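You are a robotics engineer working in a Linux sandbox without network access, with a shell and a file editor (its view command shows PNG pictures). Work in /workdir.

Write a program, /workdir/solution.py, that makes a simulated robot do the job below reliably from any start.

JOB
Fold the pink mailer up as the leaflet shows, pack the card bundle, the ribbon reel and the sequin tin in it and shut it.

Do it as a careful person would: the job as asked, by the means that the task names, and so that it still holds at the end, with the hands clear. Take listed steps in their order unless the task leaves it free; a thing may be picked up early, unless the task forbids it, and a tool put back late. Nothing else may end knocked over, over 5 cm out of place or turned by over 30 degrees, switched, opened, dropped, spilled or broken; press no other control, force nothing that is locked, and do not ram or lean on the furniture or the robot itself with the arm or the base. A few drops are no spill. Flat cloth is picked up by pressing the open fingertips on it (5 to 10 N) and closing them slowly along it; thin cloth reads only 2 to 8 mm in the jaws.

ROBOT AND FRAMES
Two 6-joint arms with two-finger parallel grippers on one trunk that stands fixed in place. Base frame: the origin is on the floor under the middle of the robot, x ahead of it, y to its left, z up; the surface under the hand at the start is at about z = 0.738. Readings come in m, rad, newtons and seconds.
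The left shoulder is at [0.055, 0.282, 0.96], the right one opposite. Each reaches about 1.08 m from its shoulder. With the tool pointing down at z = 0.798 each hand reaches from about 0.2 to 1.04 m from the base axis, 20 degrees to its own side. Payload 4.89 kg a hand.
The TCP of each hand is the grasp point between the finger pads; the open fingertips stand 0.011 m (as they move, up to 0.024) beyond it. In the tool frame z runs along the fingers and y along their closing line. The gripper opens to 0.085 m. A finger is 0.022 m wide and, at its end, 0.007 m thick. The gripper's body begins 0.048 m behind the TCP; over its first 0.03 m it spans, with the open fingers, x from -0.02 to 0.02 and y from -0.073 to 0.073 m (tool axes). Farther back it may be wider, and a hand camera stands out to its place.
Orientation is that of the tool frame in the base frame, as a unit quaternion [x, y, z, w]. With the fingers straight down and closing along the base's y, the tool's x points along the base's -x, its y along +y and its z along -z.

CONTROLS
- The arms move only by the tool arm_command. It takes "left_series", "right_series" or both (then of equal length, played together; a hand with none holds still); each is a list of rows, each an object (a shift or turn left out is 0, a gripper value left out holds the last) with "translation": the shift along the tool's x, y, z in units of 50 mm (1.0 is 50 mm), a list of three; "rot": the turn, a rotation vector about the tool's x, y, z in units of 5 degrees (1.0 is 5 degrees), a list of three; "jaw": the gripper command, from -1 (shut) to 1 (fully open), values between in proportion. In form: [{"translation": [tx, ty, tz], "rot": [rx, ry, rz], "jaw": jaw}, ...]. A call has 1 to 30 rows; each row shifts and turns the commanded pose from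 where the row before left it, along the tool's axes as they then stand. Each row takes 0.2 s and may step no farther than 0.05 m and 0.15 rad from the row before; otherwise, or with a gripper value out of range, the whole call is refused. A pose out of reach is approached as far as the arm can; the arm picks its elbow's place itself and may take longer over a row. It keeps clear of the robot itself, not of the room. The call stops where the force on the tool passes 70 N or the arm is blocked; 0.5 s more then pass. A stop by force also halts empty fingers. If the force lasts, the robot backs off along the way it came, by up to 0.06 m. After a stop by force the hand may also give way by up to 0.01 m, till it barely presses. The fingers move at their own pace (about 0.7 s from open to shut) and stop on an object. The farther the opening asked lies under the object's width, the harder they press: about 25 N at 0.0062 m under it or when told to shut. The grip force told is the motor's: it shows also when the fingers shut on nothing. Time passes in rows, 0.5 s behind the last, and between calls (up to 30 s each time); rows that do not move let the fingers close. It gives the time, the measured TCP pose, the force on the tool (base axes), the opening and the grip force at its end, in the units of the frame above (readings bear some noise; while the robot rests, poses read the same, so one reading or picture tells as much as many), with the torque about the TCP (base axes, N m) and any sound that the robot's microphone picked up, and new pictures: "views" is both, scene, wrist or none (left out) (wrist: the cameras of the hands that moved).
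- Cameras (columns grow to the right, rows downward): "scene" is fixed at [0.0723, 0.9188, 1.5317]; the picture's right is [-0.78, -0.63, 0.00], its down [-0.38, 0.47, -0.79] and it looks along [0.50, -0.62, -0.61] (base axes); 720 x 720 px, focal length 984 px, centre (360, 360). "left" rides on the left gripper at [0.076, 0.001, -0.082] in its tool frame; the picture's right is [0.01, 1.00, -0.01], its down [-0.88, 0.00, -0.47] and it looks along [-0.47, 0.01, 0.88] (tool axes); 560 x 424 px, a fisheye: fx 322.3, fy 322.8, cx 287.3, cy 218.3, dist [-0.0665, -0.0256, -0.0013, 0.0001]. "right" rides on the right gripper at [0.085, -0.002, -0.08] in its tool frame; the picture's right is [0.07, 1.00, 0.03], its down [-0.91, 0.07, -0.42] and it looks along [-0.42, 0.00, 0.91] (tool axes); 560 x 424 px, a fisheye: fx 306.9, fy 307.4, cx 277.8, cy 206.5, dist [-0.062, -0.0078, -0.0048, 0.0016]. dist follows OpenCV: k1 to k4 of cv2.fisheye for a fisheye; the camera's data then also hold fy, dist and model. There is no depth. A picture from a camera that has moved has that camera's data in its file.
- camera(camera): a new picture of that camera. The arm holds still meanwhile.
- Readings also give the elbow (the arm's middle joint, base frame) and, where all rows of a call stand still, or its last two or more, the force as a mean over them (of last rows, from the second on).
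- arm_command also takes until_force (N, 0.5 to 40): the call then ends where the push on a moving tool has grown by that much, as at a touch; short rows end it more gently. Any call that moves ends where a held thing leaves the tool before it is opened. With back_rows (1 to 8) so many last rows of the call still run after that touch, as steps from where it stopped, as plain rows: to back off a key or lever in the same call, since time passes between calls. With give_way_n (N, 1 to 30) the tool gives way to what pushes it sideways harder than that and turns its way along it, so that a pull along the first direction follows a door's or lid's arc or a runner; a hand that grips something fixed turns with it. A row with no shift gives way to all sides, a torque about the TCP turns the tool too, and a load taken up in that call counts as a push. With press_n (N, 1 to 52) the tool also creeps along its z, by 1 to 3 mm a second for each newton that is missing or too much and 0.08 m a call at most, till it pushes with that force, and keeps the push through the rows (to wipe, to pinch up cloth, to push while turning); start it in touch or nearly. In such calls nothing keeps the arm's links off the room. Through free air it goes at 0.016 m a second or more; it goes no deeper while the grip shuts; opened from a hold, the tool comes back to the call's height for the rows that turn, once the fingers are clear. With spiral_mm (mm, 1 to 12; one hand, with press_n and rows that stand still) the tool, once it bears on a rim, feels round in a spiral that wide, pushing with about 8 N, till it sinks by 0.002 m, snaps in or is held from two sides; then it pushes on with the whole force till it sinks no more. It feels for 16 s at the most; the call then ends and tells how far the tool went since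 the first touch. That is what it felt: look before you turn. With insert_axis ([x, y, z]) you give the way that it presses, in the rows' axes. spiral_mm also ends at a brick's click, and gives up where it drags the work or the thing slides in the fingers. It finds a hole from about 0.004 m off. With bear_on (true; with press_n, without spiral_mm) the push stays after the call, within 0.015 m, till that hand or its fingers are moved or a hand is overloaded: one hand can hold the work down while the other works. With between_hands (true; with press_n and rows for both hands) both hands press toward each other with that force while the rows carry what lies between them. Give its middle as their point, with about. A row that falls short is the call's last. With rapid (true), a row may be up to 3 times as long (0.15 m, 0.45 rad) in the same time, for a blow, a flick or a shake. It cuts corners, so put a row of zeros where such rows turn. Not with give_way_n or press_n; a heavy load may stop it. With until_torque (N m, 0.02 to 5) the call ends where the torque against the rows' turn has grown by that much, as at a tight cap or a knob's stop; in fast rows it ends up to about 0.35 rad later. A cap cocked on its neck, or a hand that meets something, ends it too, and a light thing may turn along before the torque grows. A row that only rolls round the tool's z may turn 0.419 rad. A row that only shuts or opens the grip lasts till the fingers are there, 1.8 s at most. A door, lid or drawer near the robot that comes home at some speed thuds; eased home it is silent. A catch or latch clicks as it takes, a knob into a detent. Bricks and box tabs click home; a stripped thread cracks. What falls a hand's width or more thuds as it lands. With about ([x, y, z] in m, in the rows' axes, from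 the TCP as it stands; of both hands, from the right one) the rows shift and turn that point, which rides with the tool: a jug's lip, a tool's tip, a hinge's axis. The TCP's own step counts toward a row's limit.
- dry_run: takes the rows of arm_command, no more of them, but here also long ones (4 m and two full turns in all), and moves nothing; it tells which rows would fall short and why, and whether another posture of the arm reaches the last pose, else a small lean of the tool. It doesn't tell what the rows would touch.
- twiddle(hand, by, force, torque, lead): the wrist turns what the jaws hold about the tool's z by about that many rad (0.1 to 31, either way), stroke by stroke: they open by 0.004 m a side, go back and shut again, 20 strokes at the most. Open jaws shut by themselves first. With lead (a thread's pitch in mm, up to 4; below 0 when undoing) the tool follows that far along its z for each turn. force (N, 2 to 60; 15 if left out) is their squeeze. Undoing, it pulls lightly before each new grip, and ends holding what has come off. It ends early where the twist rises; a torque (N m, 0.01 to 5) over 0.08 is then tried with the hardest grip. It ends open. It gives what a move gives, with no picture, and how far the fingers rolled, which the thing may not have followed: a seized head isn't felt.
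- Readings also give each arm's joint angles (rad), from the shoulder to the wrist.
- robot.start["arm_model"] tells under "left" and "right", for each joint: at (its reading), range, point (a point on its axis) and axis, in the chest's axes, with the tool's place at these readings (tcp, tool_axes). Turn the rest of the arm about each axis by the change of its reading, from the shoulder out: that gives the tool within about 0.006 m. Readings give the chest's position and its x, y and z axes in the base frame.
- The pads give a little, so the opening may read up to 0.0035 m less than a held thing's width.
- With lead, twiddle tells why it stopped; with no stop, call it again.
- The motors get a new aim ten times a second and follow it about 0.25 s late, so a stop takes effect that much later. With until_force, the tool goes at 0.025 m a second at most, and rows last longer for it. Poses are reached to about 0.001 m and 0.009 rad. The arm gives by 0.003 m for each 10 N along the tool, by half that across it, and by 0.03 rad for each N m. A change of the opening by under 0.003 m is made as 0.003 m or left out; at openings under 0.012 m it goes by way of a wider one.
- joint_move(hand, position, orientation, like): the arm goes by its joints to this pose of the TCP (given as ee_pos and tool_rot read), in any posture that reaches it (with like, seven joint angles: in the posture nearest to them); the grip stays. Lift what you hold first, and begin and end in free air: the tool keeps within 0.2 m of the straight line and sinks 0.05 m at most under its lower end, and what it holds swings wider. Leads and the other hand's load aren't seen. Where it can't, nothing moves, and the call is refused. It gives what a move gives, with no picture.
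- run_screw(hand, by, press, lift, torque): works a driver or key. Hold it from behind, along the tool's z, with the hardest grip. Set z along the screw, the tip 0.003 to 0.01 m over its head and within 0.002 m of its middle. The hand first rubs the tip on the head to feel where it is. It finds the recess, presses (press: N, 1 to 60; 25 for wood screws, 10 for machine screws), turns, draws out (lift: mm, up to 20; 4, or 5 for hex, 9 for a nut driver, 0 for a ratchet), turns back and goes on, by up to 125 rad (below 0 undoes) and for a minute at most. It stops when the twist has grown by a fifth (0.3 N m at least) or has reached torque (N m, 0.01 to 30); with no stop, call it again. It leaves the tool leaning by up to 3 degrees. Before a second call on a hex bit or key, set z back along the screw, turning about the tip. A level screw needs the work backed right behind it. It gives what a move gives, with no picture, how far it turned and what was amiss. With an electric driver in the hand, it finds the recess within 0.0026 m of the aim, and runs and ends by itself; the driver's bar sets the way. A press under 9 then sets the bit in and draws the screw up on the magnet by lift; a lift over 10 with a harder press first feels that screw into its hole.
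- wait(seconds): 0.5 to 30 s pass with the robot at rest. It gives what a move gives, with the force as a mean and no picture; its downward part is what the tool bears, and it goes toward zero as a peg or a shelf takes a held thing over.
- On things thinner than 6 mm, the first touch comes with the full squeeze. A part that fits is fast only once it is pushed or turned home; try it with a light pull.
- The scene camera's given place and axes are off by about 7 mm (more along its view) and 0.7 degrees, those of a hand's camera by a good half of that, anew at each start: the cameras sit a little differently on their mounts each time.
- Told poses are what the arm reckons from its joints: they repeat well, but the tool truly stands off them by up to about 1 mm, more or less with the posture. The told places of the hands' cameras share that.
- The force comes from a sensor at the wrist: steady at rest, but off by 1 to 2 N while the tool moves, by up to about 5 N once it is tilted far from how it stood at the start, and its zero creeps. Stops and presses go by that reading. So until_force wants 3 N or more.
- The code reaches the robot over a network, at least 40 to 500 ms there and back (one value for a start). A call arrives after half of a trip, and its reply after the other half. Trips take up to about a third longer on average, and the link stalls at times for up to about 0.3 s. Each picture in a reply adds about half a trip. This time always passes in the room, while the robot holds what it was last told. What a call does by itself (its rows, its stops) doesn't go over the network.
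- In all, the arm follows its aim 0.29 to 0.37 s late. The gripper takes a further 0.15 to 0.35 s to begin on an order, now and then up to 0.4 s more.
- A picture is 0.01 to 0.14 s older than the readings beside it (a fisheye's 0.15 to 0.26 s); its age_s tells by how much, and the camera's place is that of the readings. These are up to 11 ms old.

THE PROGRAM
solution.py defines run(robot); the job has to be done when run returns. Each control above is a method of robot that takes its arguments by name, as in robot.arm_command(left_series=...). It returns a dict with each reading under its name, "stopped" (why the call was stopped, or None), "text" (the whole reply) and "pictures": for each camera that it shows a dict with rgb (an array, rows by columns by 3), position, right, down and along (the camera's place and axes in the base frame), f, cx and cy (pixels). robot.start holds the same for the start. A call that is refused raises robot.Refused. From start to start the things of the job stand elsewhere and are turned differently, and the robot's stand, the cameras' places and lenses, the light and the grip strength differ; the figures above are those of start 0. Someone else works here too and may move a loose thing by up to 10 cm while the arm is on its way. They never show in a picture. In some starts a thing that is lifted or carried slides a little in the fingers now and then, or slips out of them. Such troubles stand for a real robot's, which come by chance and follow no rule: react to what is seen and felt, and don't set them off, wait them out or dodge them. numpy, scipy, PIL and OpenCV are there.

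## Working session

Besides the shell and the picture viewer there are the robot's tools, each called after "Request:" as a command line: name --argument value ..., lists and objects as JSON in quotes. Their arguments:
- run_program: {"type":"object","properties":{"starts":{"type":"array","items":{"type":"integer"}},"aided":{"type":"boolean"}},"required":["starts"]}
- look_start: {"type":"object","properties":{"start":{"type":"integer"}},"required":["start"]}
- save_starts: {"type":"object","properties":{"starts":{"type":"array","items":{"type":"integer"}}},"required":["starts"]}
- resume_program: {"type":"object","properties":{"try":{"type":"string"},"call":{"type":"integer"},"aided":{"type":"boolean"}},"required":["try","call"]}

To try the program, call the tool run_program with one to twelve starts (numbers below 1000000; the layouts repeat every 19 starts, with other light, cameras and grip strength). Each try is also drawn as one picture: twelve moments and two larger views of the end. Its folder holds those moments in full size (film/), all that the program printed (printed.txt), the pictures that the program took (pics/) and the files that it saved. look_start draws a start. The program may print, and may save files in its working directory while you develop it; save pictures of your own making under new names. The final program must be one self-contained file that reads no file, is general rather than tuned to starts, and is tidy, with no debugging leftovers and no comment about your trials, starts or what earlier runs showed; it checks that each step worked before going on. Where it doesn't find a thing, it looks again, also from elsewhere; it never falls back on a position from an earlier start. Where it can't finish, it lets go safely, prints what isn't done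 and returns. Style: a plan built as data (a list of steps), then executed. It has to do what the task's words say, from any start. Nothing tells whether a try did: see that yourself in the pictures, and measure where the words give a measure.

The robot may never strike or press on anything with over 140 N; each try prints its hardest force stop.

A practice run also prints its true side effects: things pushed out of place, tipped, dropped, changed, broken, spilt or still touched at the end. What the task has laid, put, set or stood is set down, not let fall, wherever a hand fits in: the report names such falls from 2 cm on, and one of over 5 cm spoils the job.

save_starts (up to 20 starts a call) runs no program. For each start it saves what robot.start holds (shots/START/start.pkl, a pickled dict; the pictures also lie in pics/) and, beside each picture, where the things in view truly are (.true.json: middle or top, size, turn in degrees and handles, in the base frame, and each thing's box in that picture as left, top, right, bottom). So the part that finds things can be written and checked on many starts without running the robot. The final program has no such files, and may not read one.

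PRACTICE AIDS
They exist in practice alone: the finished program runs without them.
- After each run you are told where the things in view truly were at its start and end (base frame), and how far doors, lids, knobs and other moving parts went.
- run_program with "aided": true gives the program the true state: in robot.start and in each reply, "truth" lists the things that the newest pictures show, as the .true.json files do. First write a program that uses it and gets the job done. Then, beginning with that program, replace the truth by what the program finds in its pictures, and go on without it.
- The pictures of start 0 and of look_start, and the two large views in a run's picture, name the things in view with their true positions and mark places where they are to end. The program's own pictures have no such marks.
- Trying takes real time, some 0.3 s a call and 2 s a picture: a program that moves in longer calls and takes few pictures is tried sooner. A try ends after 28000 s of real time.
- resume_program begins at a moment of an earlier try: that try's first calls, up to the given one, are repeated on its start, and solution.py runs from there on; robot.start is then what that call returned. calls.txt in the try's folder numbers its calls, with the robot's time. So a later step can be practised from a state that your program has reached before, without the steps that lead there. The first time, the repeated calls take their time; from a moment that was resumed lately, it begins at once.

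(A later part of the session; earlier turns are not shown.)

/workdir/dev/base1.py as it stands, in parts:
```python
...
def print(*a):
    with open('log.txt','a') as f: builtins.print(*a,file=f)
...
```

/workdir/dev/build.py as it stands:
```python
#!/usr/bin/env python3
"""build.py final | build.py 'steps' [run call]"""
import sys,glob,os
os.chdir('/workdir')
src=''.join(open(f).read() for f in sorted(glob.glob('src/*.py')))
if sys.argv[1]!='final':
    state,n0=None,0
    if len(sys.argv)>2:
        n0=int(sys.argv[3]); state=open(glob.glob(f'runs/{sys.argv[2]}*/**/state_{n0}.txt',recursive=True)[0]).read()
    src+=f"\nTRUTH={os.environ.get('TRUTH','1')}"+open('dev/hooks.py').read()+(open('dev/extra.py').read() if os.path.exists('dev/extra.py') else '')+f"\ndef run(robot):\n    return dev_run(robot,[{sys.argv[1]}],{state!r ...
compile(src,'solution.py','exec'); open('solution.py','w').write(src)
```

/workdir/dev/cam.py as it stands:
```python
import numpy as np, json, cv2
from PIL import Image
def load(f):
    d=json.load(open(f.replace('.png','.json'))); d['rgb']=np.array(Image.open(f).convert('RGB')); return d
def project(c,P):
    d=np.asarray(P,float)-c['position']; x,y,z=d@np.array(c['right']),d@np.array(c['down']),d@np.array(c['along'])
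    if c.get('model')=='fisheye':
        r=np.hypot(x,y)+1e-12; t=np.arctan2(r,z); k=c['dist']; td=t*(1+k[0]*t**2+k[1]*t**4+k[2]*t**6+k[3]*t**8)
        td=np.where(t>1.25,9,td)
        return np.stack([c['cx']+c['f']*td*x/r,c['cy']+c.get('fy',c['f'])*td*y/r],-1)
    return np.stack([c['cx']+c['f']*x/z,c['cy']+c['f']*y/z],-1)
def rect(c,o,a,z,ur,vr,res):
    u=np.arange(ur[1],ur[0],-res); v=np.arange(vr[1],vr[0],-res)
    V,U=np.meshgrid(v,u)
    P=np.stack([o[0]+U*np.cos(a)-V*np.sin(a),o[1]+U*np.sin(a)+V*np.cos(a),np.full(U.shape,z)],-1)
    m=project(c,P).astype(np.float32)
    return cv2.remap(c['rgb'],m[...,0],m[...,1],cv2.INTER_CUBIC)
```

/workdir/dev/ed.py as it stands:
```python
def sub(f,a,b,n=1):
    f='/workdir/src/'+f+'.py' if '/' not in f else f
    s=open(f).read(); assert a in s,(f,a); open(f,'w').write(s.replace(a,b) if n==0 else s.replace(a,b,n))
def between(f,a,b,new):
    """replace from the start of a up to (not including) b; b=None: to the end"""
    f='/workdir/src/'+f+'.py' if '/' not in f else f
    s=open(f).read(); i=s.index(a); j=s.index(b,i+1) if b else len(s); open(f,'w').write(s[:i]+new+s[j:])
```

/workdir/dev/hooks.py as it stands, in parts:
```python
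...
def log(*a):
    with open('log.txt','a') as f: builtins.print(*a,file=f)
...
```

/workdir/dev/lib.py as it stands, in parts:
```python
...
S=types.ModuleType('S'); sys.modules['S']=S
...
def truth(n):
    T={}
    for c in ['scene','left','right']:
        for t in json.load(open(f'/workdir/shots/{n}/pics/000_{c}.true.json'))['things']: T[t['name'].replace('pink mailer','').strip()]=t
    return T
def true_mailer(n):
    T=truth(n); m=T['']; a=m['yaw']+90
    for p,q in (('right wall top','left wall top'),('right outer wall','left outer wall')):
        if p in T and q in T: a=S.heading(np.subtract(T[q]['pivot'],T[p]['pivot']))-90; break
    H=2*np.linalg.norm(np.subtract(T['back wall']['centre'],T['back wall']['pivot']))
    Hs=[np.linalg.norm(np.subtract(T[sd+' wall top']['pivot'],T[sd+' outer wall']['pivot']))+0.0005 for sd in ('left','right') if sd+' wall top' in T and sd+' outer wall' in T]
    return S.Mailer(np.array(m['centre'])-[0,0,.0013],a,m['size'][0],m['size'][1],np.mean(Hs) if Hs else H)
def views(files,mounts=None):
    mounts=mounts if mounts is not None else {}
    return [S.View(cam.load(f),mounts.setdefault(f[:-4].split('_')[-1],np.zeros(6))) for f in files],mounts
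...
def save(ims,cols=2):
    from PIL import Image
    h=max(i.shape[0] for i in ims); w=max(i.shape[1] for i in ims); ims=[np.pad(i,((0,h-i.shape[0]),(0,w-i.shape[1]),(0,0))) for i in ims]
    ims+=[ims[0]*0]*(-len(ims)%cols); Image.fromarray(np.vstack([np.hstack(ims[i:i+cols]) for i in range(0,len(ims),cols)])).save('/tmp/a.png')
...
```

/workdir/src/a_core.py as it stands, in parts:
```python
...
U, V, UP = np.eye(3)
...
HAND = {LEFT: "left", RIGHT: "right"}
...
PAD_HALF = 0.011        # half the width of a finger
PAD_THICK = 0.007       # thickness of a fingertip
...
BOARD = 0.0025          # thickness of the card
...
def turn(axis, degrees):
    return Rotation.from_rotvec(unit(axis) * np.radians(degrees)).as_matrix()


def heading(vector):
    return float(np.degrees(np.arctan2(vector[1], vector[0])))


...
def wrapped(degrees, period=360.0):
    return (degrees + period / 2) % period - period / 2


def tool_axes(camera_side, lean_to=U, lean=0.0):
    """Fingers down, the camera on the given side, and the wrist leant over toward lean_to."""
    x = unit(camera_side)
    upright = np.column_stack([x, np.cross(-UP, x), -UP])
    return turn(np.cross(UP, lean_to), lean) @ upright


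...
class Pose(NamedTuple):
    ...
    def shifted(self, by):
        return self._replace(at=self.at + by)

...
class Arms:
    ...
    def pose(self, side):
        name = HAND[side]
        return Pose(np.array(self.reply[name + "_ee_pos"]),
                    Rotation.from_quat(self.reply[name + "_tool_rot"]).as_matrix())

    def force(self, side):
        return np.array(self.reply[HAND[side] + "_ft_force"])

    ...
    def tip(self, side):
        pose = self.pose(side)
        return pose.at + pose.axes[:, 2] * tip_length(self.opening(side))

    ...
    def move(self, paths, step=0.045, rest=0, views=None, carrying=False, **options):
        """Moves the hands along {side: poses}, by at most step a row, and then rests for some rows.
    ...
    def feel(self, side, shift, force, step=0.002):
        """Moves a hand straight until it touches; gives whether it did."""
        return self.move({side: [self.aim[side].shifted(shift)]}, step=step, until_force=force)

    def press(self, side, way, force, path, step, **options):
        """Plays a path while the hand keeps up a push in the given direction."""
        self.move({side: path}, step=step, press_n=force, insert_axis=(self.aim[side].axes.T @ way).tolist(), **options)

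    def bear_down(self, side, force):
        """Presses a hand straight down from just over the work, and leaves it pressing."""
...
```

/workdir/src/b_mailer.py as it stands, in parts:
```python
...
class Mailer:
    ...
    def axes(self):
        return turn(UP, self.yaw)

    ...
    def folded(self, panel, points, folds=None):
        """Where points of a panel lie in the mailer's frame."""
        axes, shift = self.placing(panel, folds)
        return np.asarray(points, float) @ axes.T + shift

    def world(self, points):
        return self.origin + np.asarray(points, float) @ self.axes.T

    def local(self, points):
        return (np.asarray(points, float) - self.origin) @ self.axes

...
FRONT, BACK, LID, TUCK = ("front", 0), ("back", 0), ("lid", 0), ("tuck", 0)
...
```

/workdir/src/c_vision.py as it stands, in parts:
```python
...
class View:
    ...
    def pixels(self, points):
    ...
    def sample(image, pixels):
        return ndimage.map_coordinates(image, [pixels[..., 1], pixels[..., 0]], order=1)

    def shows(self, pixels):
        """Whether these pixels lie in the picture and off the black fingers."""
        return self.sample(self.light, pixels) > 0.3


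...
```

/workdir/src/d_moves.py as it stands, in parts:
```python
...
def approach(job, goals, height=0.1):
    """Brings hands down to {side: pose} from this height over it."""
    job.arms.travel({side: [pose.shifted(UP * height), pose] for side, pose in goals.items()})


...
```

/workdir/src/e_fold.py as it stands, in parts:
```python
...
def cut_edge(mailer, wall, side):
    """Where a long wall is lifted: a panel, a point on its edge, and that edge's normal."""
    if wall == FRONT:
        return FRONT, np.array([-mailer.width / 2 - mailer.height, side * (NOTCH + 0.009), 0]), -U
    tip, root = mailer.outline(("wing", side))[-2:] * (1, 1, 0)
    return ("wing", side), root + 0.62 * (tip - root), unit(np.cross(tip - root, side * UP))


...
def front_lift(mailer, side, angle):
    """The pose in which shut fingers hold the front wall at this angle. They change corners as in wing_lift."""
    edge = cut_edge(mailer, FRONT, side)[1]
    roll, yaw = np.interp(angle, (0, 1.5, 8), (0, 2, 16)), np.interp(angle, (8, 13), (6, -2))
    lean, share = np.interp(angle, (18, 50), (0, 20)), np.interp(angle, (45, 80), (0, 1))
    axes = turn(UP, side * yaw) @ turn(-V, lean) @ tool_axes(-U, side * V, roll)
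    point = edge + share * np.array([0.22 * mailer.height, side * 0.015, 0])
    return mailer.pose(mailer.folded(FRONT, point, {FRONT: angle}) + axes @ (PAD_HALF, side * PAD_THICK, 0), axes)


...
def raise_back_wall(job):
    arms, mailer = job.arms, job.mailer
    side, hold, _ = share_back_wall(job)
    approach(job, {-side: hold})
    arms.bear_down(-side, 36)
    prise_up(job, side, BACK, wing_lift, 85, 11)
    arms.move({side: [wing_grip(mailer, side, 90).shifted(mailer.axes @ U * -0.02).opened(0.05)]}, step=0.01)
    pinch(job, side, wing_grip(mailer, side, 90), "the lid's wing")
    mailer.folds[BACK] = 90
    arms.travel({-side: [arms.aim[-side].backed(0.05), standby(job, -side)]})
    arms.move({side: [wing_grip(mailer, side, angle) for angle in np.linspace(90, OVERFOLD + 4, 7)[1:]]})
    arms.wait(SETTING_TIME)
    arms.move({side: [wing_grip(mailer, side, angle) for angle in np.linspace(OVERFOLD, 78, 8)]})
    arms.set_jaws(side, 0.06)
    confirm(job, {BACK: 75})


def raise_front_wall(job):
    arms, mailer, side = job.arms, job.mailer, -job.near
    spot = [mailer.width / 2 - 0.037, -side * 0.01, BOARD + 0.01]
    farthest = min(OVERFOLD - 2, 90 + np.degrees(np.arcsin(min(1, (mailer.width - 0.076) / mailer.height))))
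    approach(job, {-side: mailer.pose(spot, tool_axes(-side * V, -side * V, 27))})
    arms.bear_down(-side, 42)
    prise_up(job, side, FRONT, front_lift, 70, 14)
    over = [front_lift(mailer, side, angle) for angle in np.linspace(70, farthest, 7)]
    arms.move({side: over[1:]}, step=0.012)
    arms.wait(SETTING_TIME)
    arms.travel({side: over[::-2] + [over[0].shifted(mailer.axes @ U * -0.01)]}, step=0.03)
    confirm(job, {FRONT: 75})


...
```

```bash
cd /workdir && cat > dev/extra.py <<'EOF'

def exp_front(job):
    arms, mailer, side = job.arms, job.mailer, -job.near
    spot = [mailer.width / 2 - 0.037, -side * 0.01, BOARD + 0.01]
    approach(job, {-side: mailer.pose(spot, tool_axes(-side * V, -side * V, 27))})
    arms.bear_down(-side, 42)
    panel, edge, normal = cut_edge(mailer, FRONT, side); outward=mailer.axes@normal
    angles=np.linspace(0, 1, 22) ** 2 * 70
    path = [front_lift(mailer, side, angle) for angle in angles]
    foot = path[0].shifted(outward * 0.007)
    approach(job, {side: foot.shifted(UP * 0.006)}, 0.04)
    arms.feel(side, -UP * 0.01, 3); foot=arms.aim[side]
    spy=arms.robot; spy.verbose=False
    def rep(tag):
        p=arms.pose(side); c=[np.round((mailer.local(arms.tip(side)+p.axes@(-PAD_HALF,k*side*PAD_THICK,0))-edge)[::2]*1000,1) for k in (-1,1)]
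        T=spy.T; F=T['front wall']['now']; piv=mailer.local(T['front wall']['pivot'])
        e=(mailer.folded(FRONT,edge,{FRONT:F})-edge)*1000
        log(tag,'A,B',*c,'F',np.round(mailer.axes.T@arms.force(side),1),'wall',F,'edge',np.round(e[::2],1),'piv',np.round((piv-[-mailer.width/2,0,0])[::2]*1000,1),'hold',np.round(mailer.axes.T@arms.force(-side)),np.round((mailer.local(arms.tip(-side))-spot)*1000,1))
    rep('foot')
    arms.press(side, -outward, 14, [foot.shifted(-UP * 0.001)], 0.003, rest=10); rep('press')
    offset = foot.at - path[0].at
    for i in range(1,19,2):
        arms.move({side: [pose.shifted(offset) for pose in path[i:i+2]]}, step=0.02); rep(f'a{angles[i+1]:.0f}')
EOF
python3 dev/build.py '(exp_front,),' 050_start29 30
```

```text
(no output)
```

Request:
resume_program --try "050_start29" --call 30 --aided true

```text
start 29: the program ran to its end; ended at 141 s after 15 calls; force stops 0; side effects: hm mailer is still touched; hm mailer front is still touched; picture: runs/051_start29/film.png
truly, at the start (base frame, m): pink mailer middle [0.436, 0.124, 0.751], turned -139.0 degrees; card bundle middle [0.562, -0.266, 0.764], turned -124.0 degrees; pink mailer inside top [0.439, 0.121, 0.753], turned -139.0 degrees; ribbon reel middle [0.472, -0.284, 0.763], turned -80.0 degrees; sequin tin middle [0.416, -0.243, 0.764], turned 75.0 degrees; mug middle [0.527, -0.47, 0.8], turned -4.0 degrees; gift board middle [0.496, -0.262, 0.753], turned -94.0 degrees; pink mailer left back ear middle [0.586, 0.139, 0.751], turned to 0.0 degrees (shut 90.0, open 0.0); pink mailer left outer wall middle [0.537, 0.211, 0.751], turned to -0.0 degrees (shut 90.0, open 0.0); pink mailer left wall top middle [0.563, 0.234, 0.751], turned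 to 0.0 degrees (shut 90.0, open 0.0); pink mailer back wall middle [0.495, 0.057, 0.751], turned to -0.0 degrees (shut 90.0, open 0.0); pink mailer left inner wall middle [0.59, 0.257, 0.751], turned to 0.0 degrees (shut 90.0, open 0.0); pink mailer left lid wing middle [0.637, 0.065, 0.751], turned to 0.0 degrees (shut 90.0, open 0.0); pink mailer left front ear middle [0.472, 0.271, 0.751], turned to -0.0 degrees (shut 90.0, open 0.0); pink mailer lid middle [0.552, -0.009, 0.751], turned to -0.0 degrees (shut 90.0, open 0.0); pink mailer front wall middle [0.378, 0.191, 0.751], turned to 0.0 degrees (shut 90.0, open 0.0)
truly, at the end (base frame, m): pink mailer middle [0.514, 0.18, 0.751], turned -91.0 degrees; card bundle middle [0.562, -0.266, 0.764], turned -124.0 degrees; pink mailer inside top [0.517, 0.18, 0.753], turned -91.0 degrees; ribbon reel middle [0.472, -0.284, 0.763], turned -80.0 degrees; sequin tin middle [0.416, -0.243, 0.764], turned 75.0 degrees; pink mailer back wall middle [0.581, 0.178, 0.781], turned to 70.4 degrees (shut 90.0, open 0.0); pink mailer front wall middle [0.439, 0.182, 0.777], turned to 55.7 degrees (shut 90.0, open 0.0); pink mailer right front ear middle [0.437, 0.059, 0.777], turned to 0.3 degrees (shut 90.0, open 0.0); pink mailer left back ear middle [0.584, 0.301, 0.78], turned to -0.8 degrees (shut 90.0, open 0.0); pink mailer lid middle [0.611, 0.178, 0.863], turned to -0.7 degrees (shut 90.0, open 0.0); pink mailer left outer wall middle [0.517, 0.313, 0.751], turned to 0.1 degrees (shut 90.0, open 0.0); pink mailer left front ear middle [0.443, 0.305, 0.777], turned to 0.0 degrees (shut 90.0, open 0.0); pink mailer left lid wing middle [0.614, 0.291, 0.863], turned to 0.0 degrees (shut 90.0, open 0.0); pink mailer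 right back ear middle [0.578, 0.055, 0.78], turned to -0.8 degrees (shut 90.0, open 0.0); pink mailer left wall top middle [0.518, 0.348, 0.751], turned to 0.1 degrees (shut 90.0, open 0.0); pink mailer right outer wall middle [0.51, 0.047, 0.751], turned to 0.1 degrees (shut 90.0, open 0.0)
truly, parts that move: pink mailer left back ear turns from 90 (shut) to 0 (open) degrees: 0 at the start, -0.8 to 0 on the way, -0.8 at the end; pink mailer left outer wall turns from 90 (shut) to 0 (open) degrees: -0 at the start, -0 to 0.1 on the way, 0.1 at the end; pink mailer left wall top turns from 90 (shut) to 0 (open) degrees: 0 at the start, 0 to 0.1 on the way, 0.1 at the end; pink mailer back wall turns from 90 (shut) to 0 (open) degrees: -0 at the start, -0 to 134.8 on the way, 70.4 at the end; pink mailer left inner wall turns from 90 (shut) to 0 (open) degrees: 0 at the start, 0 to 0 on the way, -0 at the end; pink mailer left lid wing turns from 90 (shut) to 0 (open) degrees: 0 at the start, 0 to 0 on the way, 0 at the end; pink mailer left front ear turns from 90 (shut) to 0 (open) degrees: -0 at the start, -0 to -0 on the way, 0 at the end; pink mailer lid turns from 90 (shut) to 0 (open) degrees: -0 at the start, -1.7 to 8.9 on the way, -0.7 at the end
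```

```bash
cd /workdir && dev/l 29
```

```text
/workdir/runs/051_start29
== exp_front t=111 call=30 B=70 |box(0,0,1) y-0 t0 
31 approach:2 l; 
32 exp_front:4 l F(-9,-3,39) e(-0,0,-6); 
33 exp_front:4 l F(-0,-2,42) e(3,1,-0); 
34 approach:2 [l F(-0,-2,42)] r; 
35 exp_front:10 r e(1,-0,3);  touch
foot A,B [-7.7 -0.1] [-9.1 -0.2] F [-0.4 -0.4  0.6] wall 0.0 edge [0. 0.] piv [0.5 1.3] hold [ 0. -2. 42.] [-0.2 -0.8 -5.6]
press A,B [ 0.9 -0.4] [-0.5 -0.5] F [-13.8   0.7   4.2] wall -0.0 edge [0. 0.] piv [0.5 1.3] hold [ 1. -2. 41.] [-0.2 -0.8 -5.6]
a1 A,B [ 1.  -0.3] [-0.3 -0.5] F [-13.6   1.8   1.8] wall 0.1 edge [-0.   0.1] piv [0.5 1.3] hold [ 1. -2. 41.] [-0.2 -0.8 -5.6]
a3 A,B [1.4 1.5] [0.  0.5] F [-13.4   1.6   0. ] wall 1.3 edge [-0.   1.5] piv [0.5 1.3] hold [ 1. -2. 42.] [-0.2 -0.8 -5.6]
a6 A,B [1.7 4.8] [0.3 2.1] F [-12.7   2.6  -0.4] wall 4.0 edge [0.1 4.5] piv [0.5 1.3] hold [ 1. -2. 41.] [-0.1 -0.8 -5.6]
a10 A,B [1.8 9.1] [1.2 5.3] F [-14.2   2.1  -0.9] wall 7.2 edge [0.4 8.1] piv [0.5 1.3] hold [ 2. -2. 41.] [-0.  -0.9 -5.6]
a16 A,B [ 3.  15.2] [ 3.4 11.4] F [-15.6  -1.2  -0.7] wall 12.7 edge [ 1.3 14.2] piv [1.5 1.3] hold [ 2. -2. 41.] [ 0.4 -0.8 -5.6]
a23 A,B [ 5.1 23.2] [ 5.8 19.4] F [-14.7  -1.8   0.1] wall 20.3 edge [ 3.6 22.4] piv [1.5 1.3] hold [ 2. -2. 41.] [ 0.4 -0.8 -5.6]
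a31 A,B [ 9.8 33.2] [10.8 29.4] F [-15.5  -2.1   3.5] wall 30.1 edge [ 8.  32.4] piv [1.5 1.3] hold [ 2. -1. 41.] [ 0.5 -0.8 -5.6]
a41 A,B [17.3 43.8] [18.6 40.1] F [-11.7  -2.1   5.1] wall 42.4 edge [16.  43.7] piv [1.5 1.3] hold [ 2. -1. 42.] [ 0.4 -0.7 -5.6]
a51 A,B [29.8 48.4] [31.6 44.7] F [-5.4  1.   0.5] wall 55.8 edge [27.1 53.7] piv [1.5 1.3] hold [ 2. -2. 42.] [ 0.5 -0.7 -5.6]
== end t=141 real=42 call=45 F=56 B=70 |box(2,0,1) y1 t0 
```

View /workdir/runs/050_start20/film.png

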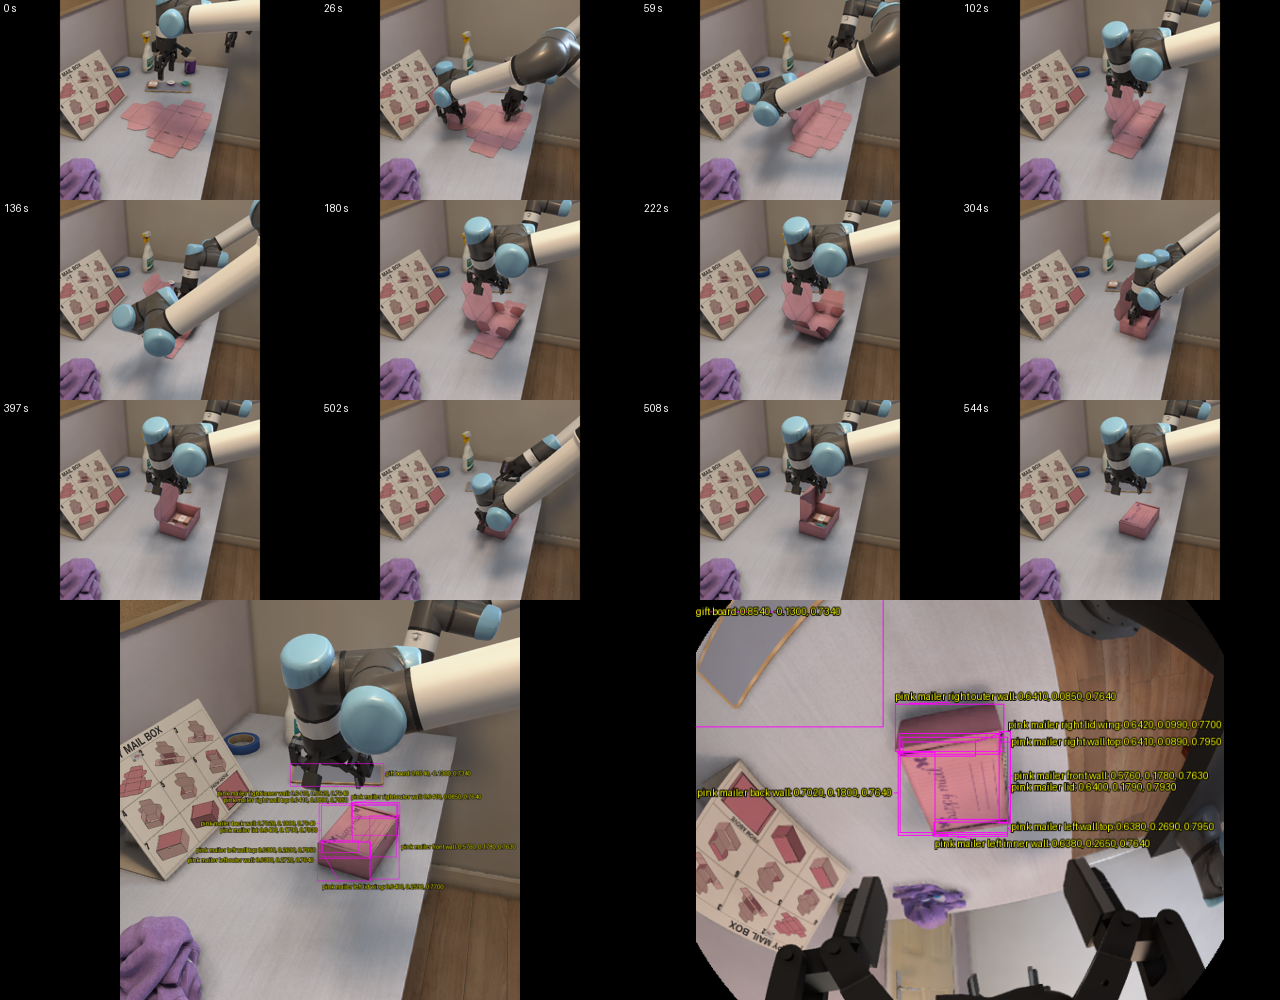

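```bash
cd /workdir && rm dev/extra.py && python3 - <<'EOF'
import sys; sys.path.insert(0,'dev')
from ed import *
sub('e_fold','front_lift, 70, 14)','front_lift, 70, 10.5)'); sub('e_fold','arms.bear_down(-side, 42)','arms.bear_down(-side, 39)'); sub('e_fold','wing_lift, 85, 11)','wing_lift, 85, 9.5)')
EOF
cat >> dev/lib.py <<'EOF'
import base64,os
def seen(run):
    """[(record, true mailer with folds, files)] for each reply with pictures"""
    d=glob.glob(f'/workdir/runs/{run}')[0]; out=[]
    names={S.FRONT:'front wall',S.BACK:'back wall',S.LID:'lid',S.TUCK:'tuck flap',**{(k,sd):h+' '+n for sd,h in S.HAND.items() for k,n in (('front ear','front ear'),('back ear','back ear'),('outer','outer wall'),('rim','wall top'),('inner','inner wall'),('wing','lid wing'))}}
    for i,l in enumerate(open(d+'/seen.txt')):
        r=pickle.loads(base64.b64decode(l)); T=r['T']; n=int(d.split('start')[1])%19; m=true_mailer(n); t=T['']; a=t['yaw']+90
        if 'right outer wall' in T and 'left outer wall' in T:
            b=S.heading(np.subtract(T['left outer wall']['pivot'],T['right outer wall']['pivot']))-90
            if abs(S.wrapped(b-a))<1: a+=S.wrapped(b-a)/2
        m.length,m.width=t['size'][:2]
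        m.origin=np.array(t['centre'])-[0,0,.0013]; m.yaw=a; m.folds={p:T[k]['now'] for p,k in names.items() if k in T}
        out.append((r,m,sorted(glob.glob(f'{d}/pics/{i+1:03d}_*.png'))))
    return out
EOF
cat > /tmp/t.py <<'EOF'
import sys; sys.path.insert(0,'dev')
from lib import *
R=seen('050_start20')
for i,(r,m,f) in enumerate(R): print(i,r['n'],r['step'],[x.split('/')[-1][4] for x in f],end=' | ')
ims=[]
for i in (5,7,9):
    r,m,f=R[i]; vs,_=views(f)
    for v in vs:
        c=v.pixels(m.origin+[0,0,.06]).astype(int); im=np.pad(v.picture['rgb'],((200,200),(200,200),(0,0)))
        ims.append(im[c[1]+20:c[1]+380,c[0]+20:c[0]+380])
save(ims,3)
EOF
python3 /tmp/t.py
```

```text
0 1 survey() ['l', 'r', 's'] | 1 2 survey() ['l', 'r', 's'] | 2 3 survey() ['l', 'r', 's'] | 3 4 survey() ['l', 'r', 's'] | 4 19 raise_back_wall() [] | 5 30 raise_front_wall() [] | 6 44 fold_ears(1,) [] | 7 45 fold_ears(1,) [] | 8 60 fold_ears(-1,) [] | 9 61 fold_ears(-1,) [] | 10 70 raise_side_wall(1,) [] | 11 79 raise_side_wall(-1,) [] | 12 100 roll_side_wall(-1,) [] | 13 114 roll_side_wall(1,) [] | 14 116 pack('card bundle',) [] | 15 126 pack('card bundle',) [] | 16 127 pack('ribbon reel',) [] | 17 137 pack('ribbon reel',) [] | 18 138 pack('sequin tin',) [] | 19 148 pack('sequin tin',) [] | 20 155 fold_wing(1,) [] | 21 162 fold_wing(-1,) [] | 22 173 fold_tuck() [] | 23 174 fold_tuck() [] | 24 186 shut_lid() ['l', 'r', 's'] | Traceback (most recent call last):
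  File "/tmp/t.py", line 11, in <module>
    save(ims,3)
    ~~~~^^^^^^^
  File "/workdir/dev/lib.py", line 34, in save
    h=max(i.shape[0] for i in ims); w=max(i.shape[1] for i in ims); ims=[np.pad(i,((0,h-i.shape[0]),(0,w-i.shape[1]),(0,0))) for i in ims]
ValueError: max() iterable argument is empty
```

View /tmp/a.png

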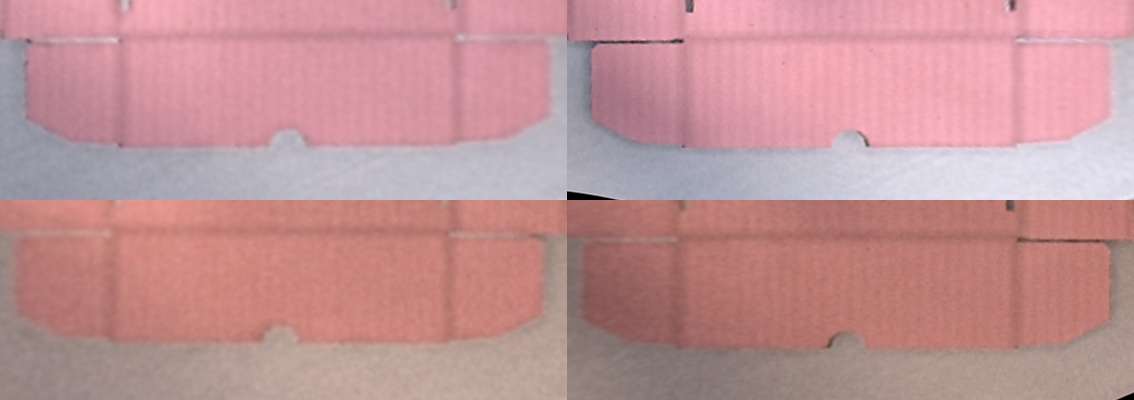

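```bash
cd /workdir && ls runs/050_start20/pics | grep png | tr '\n' ' '; echo; ls runs/044_start0/pics | grep png | tr '\n' ' '; echo; ls -la runs/050_start20 | head -12; cat dev/cam.py
```

```text
000_left.png 000_right.png 000_scene.png 001_left.png 001_right.png 001_scene.png 002_left.png 002_right.png 002_scene.png 003_left.png 003_right.png 003_scene.png 004_left.png 004_right.png 004_scene.png 025_left.png 025_right.png 025_scene.png 040_left.png 040_right.png 040_scene.png 059_left.png 059_right.png 059_scene.png 060_left.png 060_right.png 060_scene.png 078_left.png 078_right.png 078_scene.png 079_left.png 079_right.png 079_scene.png 089_left.png 089_right.png 089_scene.png 099_left.png 099_right.png 099_scene.png 124_left.png 124_right.png 124_scene.png 140_left.png 140_right.png 140_scene.png 142_right.png 153_left.png 153_right.png 153_scene.png 154_right.png 165_left.png 165_right.png 165_scene.png 166_right.png 177_left.png 177_right.png 177_scene.png 184_left.png 184_right.png 184_scene.png 191_left.png 191_right.png 191_scene.png 203_left.png 203_right.png 203_scene.png 204_left.png 204_right.png 204_scene.png 217_left.png 217_right.png 217_scene.png 
000_left.png 000_right.png 000_scene.png 001_left.png 001_right.png 001_scene.png 002_left.png 002_right.png 002_scene.png 003_left.png 003_right.png 003_scene.png 004_left.png 004_right.png 004_scene.png 049_left.png 049_right.png 049_scene.png 073_left.png 073_right.png 073_scene.png 091_left.png 091_right.png 091_scene.png 092_left.png 092_right.png 092_scene.png 108_left.png 108_right.png 108_scene.png 109_left.png 109_right.png 109_scene.png 119_left.png 119_right.png 119_scene.png 129_left.png 129_right.png 129_scene.png 153_left.png 153_right.png 153_scene.png 168_left.png 168_right.png 168_scene.png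 170_right.png 180_left.png 180_right.png 180_scene.png 181_right.png 191_left.png 191_right.png 191_scene.png 192_right.png 202_left.png 202_right.png 202_scene.png 209_left.png 209_right.png 209_scene.png 216_left.png 216_right.png 216_scene.png 228_left.png 228_right.png 228_scene.png 229_left.png 229_right.png 229_scene.png 243_left.png 243_right.png 243_scene.png 
total 1584
drwxr-xr-x  4 agent agent    4096 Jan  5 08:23 .
drwxr-xr-x 72 agent agent    4096 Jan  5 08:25 ..
-rw-r--r--  1 agent agent    4240 Jan  1  1970 calls.txt
drwxr-xr-x  2 agent agent    4096 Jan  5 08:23 film
-rw-r--r--  1 agent agent 1170802 Jan  1  1970 film.png
-rw-r--r--  1 agent agent   10002 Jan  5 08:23 log.txt
drwxr-xr-x  2 agent agent    4096 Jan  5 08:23 pics
-rw-r--r--  1 agent agent       0 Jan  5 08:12 printed.txt
-rw-r--r--  1 agent agent  169405 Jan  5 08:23 seen.txt
-rw-r--r--  1 agent agent   69211 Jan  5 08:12 solution.py
-rw-r--r--  1 agent agent    5508 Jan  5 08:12 state_0.txt
import numpy as np, json, cv2
from PIL import Image
def load(f):
    d=json.load(open(f.replace('.png','.json'))); d['rgb']=np.array(Image.open(f).convert('RGB')); return d
def project(c,P):
    d=np.asarray(P,float)-c['position']; x,y,z=d@np.array(c['right']),d@np.array(c['down']),d@np.array(c['along'])
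    if c.get('model')=='fisheye':
        r=np.hypot(x,y)+1e-12; t=np.arctan2(r,z); k=c['dist']; td=t*(1+k[0]*t**2+k[1]*t**4+k[2]*t**6+k[3]*t**8)
        td=np.where(t>1.25,9,td)
        return np.stack([c['cx']+c['f']*td*x/r,c['cy']+c.get('fy',c['f'])*td*y/r],-1)
    return np.stack([c['cx']+c['f']*x/z,c['cy']+c['f']*y/z],-1)
def rect(c,o,a,z,ur,vr,res):
    u=np.arange(ur[1],ur[0],-res); v=np.arange(vr[1],vr[0],-res)
    V,U=np.meshgrid(v,u)
    P=np.stack([o[0]+U*np.cos(a)-V*np.sin(a),o[1]+U*np.sin(a)+V*np.cos(a),np.full(U.shape,z)],-1)
    m=project(c,P).astype(np.float32)
    return cv2.remap(c['rgb'],m[...,0],m[...,1],cv2.INTER_CUBIC)
```

```bash
cd /workdir && python3 - <<'EOF'
import sys; sys.path.insert(0,'dev')
from ed import *
sub('dev/lib.py',"f'{d}/pics/{i+1:03d}_*.png'","f'{d}/pics/{ids[i+1]}_*.png'")
sub('dev/lib.py',"[0]; out=[]\n","[0]; out=[]; ids=sorted({f.split('_')[0] for f in os.listdir(d+'/pics')},key=int)\n")
EOF
sed -i '/^for i,(r,m,f) in enumerate/d' /tmp/t.py; sed -i 's/(5,7,9)/(5,7,21)/' /tmp/t.py; python3 /tmp/t.py
```

```text
(no output)
```

View /tmp/a.png

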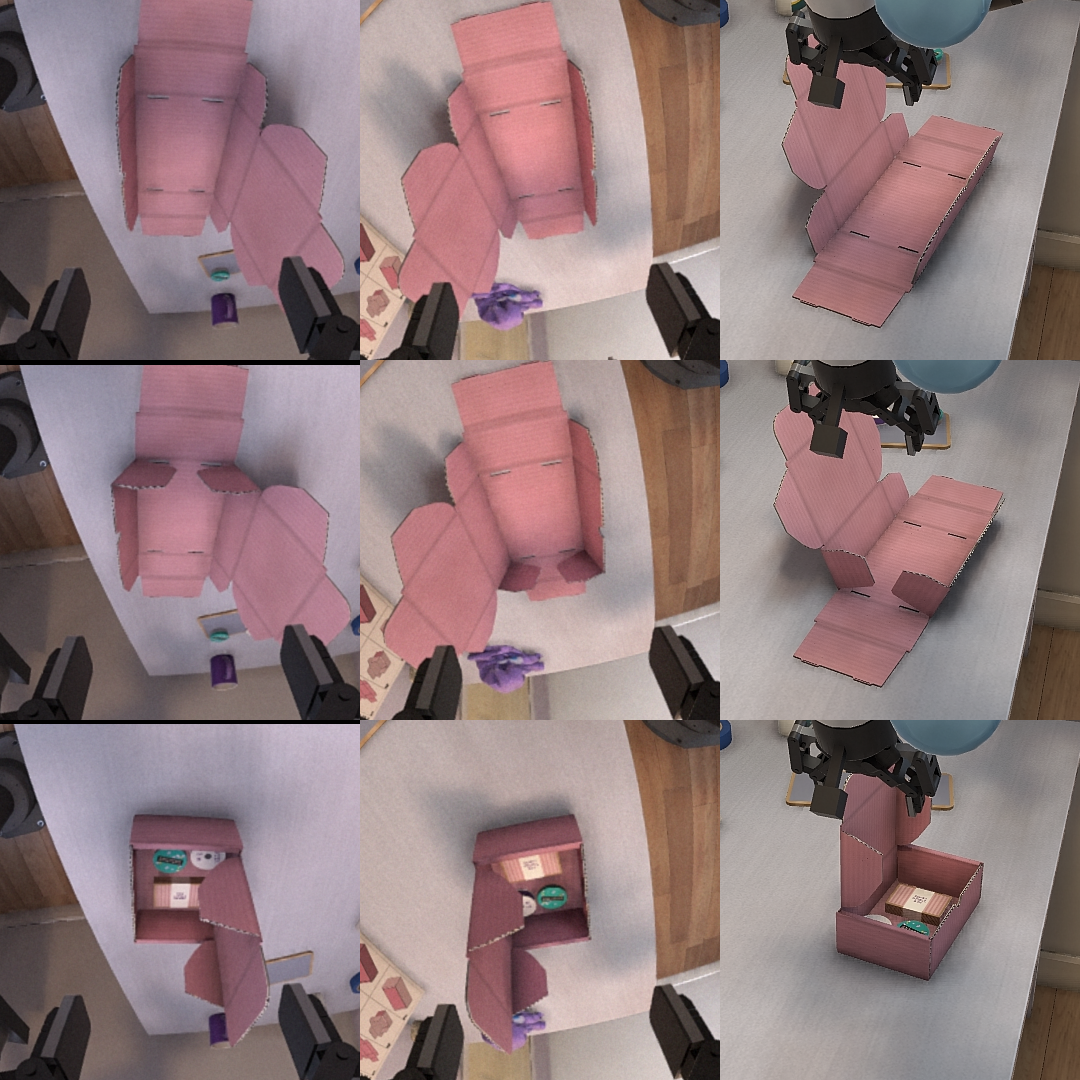

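```bash
cd /workdir && cat > /tmp/t.py <<'EOF'
import sys; sys.path.insert(0,'dev')
from lib import *
rows={k:[] for k in ('white','card','table','tin','reel','bundle')}
for n in range(39):
    m=true_mailer(n); T=truth(n)
    vs,_=views(sorted(glob.glob(f'shots/{n}/pics/000_*[te].png')))
    for v in vs:
        ch=v.log[...,[0,2]]-v.log[...,[1]]
        g=v.log[...,1]; ok=g>np.percentile(g,60)
        white=np.median(ch[ok],axis=0)
        for _ in range(3): white=np.median(ch[ok&(np.abs(ch-white).max(axis=2)<.08)],axis=0)
        rows['white'].append(white)
        def at(P):
            p=v.pixels(P); k=v.shows(p)
            return np.stack([v.sample(ch[...,i],p[k]) for i in (0,1)],-1)-white
        P=np.random.rand(400,3)*[.25,.16,0]+[-.1,-.08,.002]; c=at(m.world(P))
        if len(c)>200: rows['card'].append(np.median(c,axis=0))
        P=np.random.rand(400,3)*[.04,.04,0]+[.15,.19,0]; P[::2,1]*=-1; c=at(m.world(P))
        if len(c)>150: rows['table'].append(np.median(c,axis=0))
        for k,nm in (('tin',S.TIN),('reel',S.REEL),('bundle',S.BUNDLE)):
            if nm in T:
                t=T[nm]; P=(np.random.rand(200,3)-.5)*np.array(t['size'])*[.7,.7,0]@S.turn(S.UP,t['yaw']).T+t['centre']+[0,0,.008]; c=at(P)
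                if len(c)>170: rows[k].append(np.median(c,axis=0))
for k,r in rows.items(): print(k,len(r),np.round(np.percentile(r,[0,3,10,50,90,97,100],axis=0).T,2).tolist())
ims=[]
for run in ('050_start20','044_start0','044_start11'):
    for r,m,f in seen(run):
        if len(f)==1:
            v=views(f)[0][0]; nm=r['step'][6:-3]; c=v.pixels(np.array(r['T'][nm]['centre'])).astype(int); im=np.pad(v.picture['rgb'],((200,200),(200,200),(0,0)))
            ims.append(im[c[1]+90:c[1]+310,c[0]+40:c[0]+360])
save(ims,3)
EOF
python3 /tmp/t.py
```

```text
Traceback (most recent call last):
  File "/tmp/t.py", line 5, in <module>
    m=true_mailer(n); T=truth(n)
  File "/workdir/dev/lib.py", line 15, in true_mailer
    H=2*np.linalg.norm(np.subtract(T['back wall']['centre'],T['back wall']['pivot']))
                                   ~^^^^^^^^^^^^^
KeyError: 'back wall'
```

View /tmp/a.png

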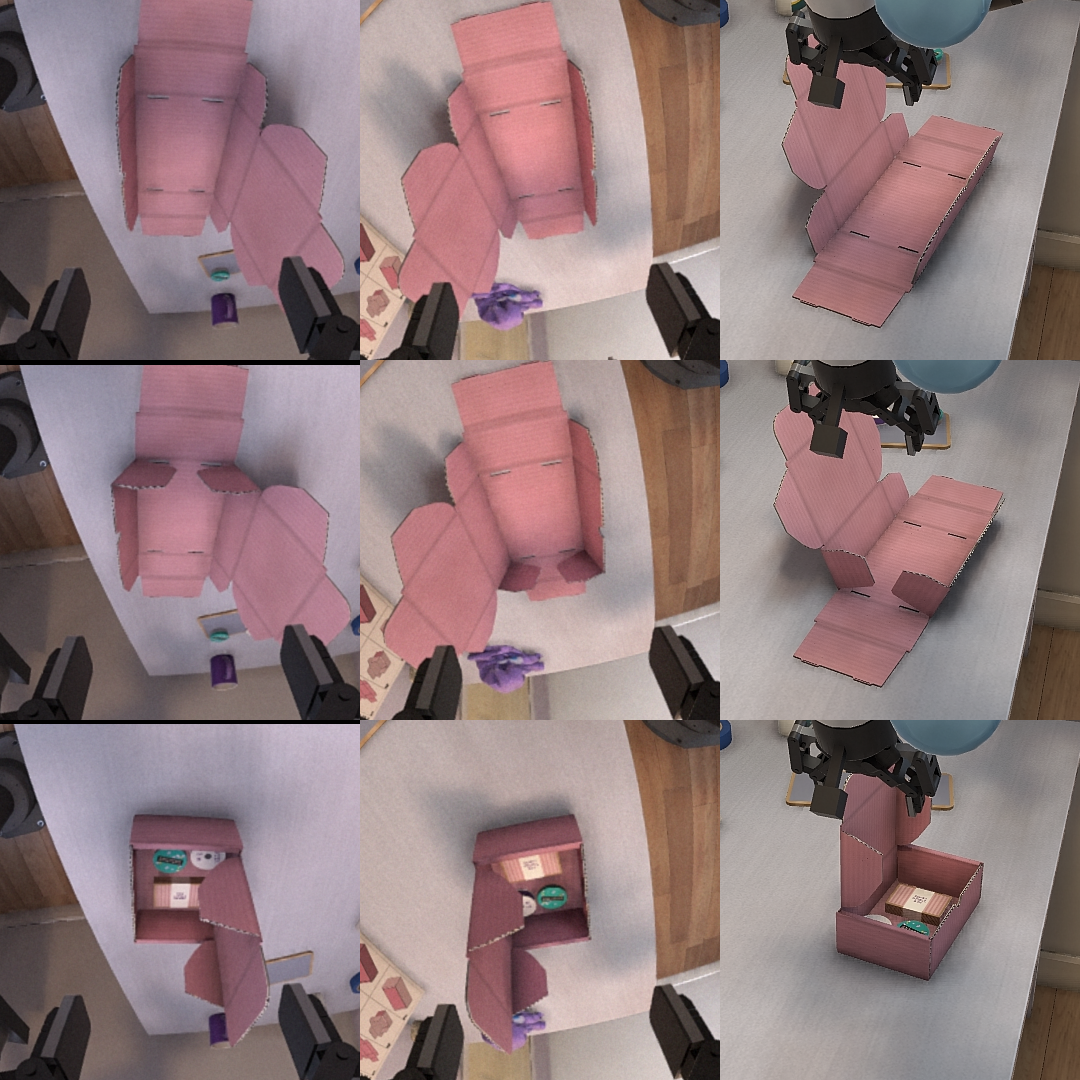

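```bash
cd /workdir && python3 - <<'EOF'
import sys; sys.path.insert(0,'dev')
from ed import *
s=open('dev/lib.py').read()
if "for k in (n%19" not in s:
    sub('dev/lib.py',"    T=truth(n); m=T['']; a=","    T={}\n    for k in (n%19,n%19+19,n): T.update(truth(k))\n    m=T['']; a=")
if "os.remove" not in s: open('dev/lib.py','a').write("if os.path.exists('/tmp/a.png'): os.remove('/tmp/a.png')\n")
EOF
python3 /tmp/t.py
```

```text
white 117 [[-0.08, -0.01, 0.01, 0.09, 0.15, 0.17, 0.2], [-0.16, -0.13, -0.1, -0.04, 0.04, 0.08, 0.1]]
card 114 [[0.2, 0.21, 0.24, 0.28, 0.32, 0.35, 0.37], [-0.06, -0.04, -0.01, 0.06, 0.12, 0.15, 0.16]]
table 115 [[-0.06, -0.04, -0.02, -0.01, 0.01, 0.02, 0.04], [-0.04, -0.02, -0.01, 0.01, 0.04, 0.05, 0.07]]
tin 100 [[-0.81, -0.67, -0.61, -0.45, -0.12, -0.02, 0.1], [-0.15, -0.11, -0.08, -0.01, 0.04, 0.07, 0.13]]
reel 105 [[-0.28, -0.07, -0.03, 0.01, 0.03, 0.05, 0.23], [-0.09, -0.07, -0.06, -0.01, 0.05, 0.12, 0.37]]
bundle 102 [[-0.3, -0.02, -0.0, 0.1, 0.15, 0.18, 0.24], [-0.11, -0.09, -0.07, -0.01, 0.04, 0.07, 0.11]]
```

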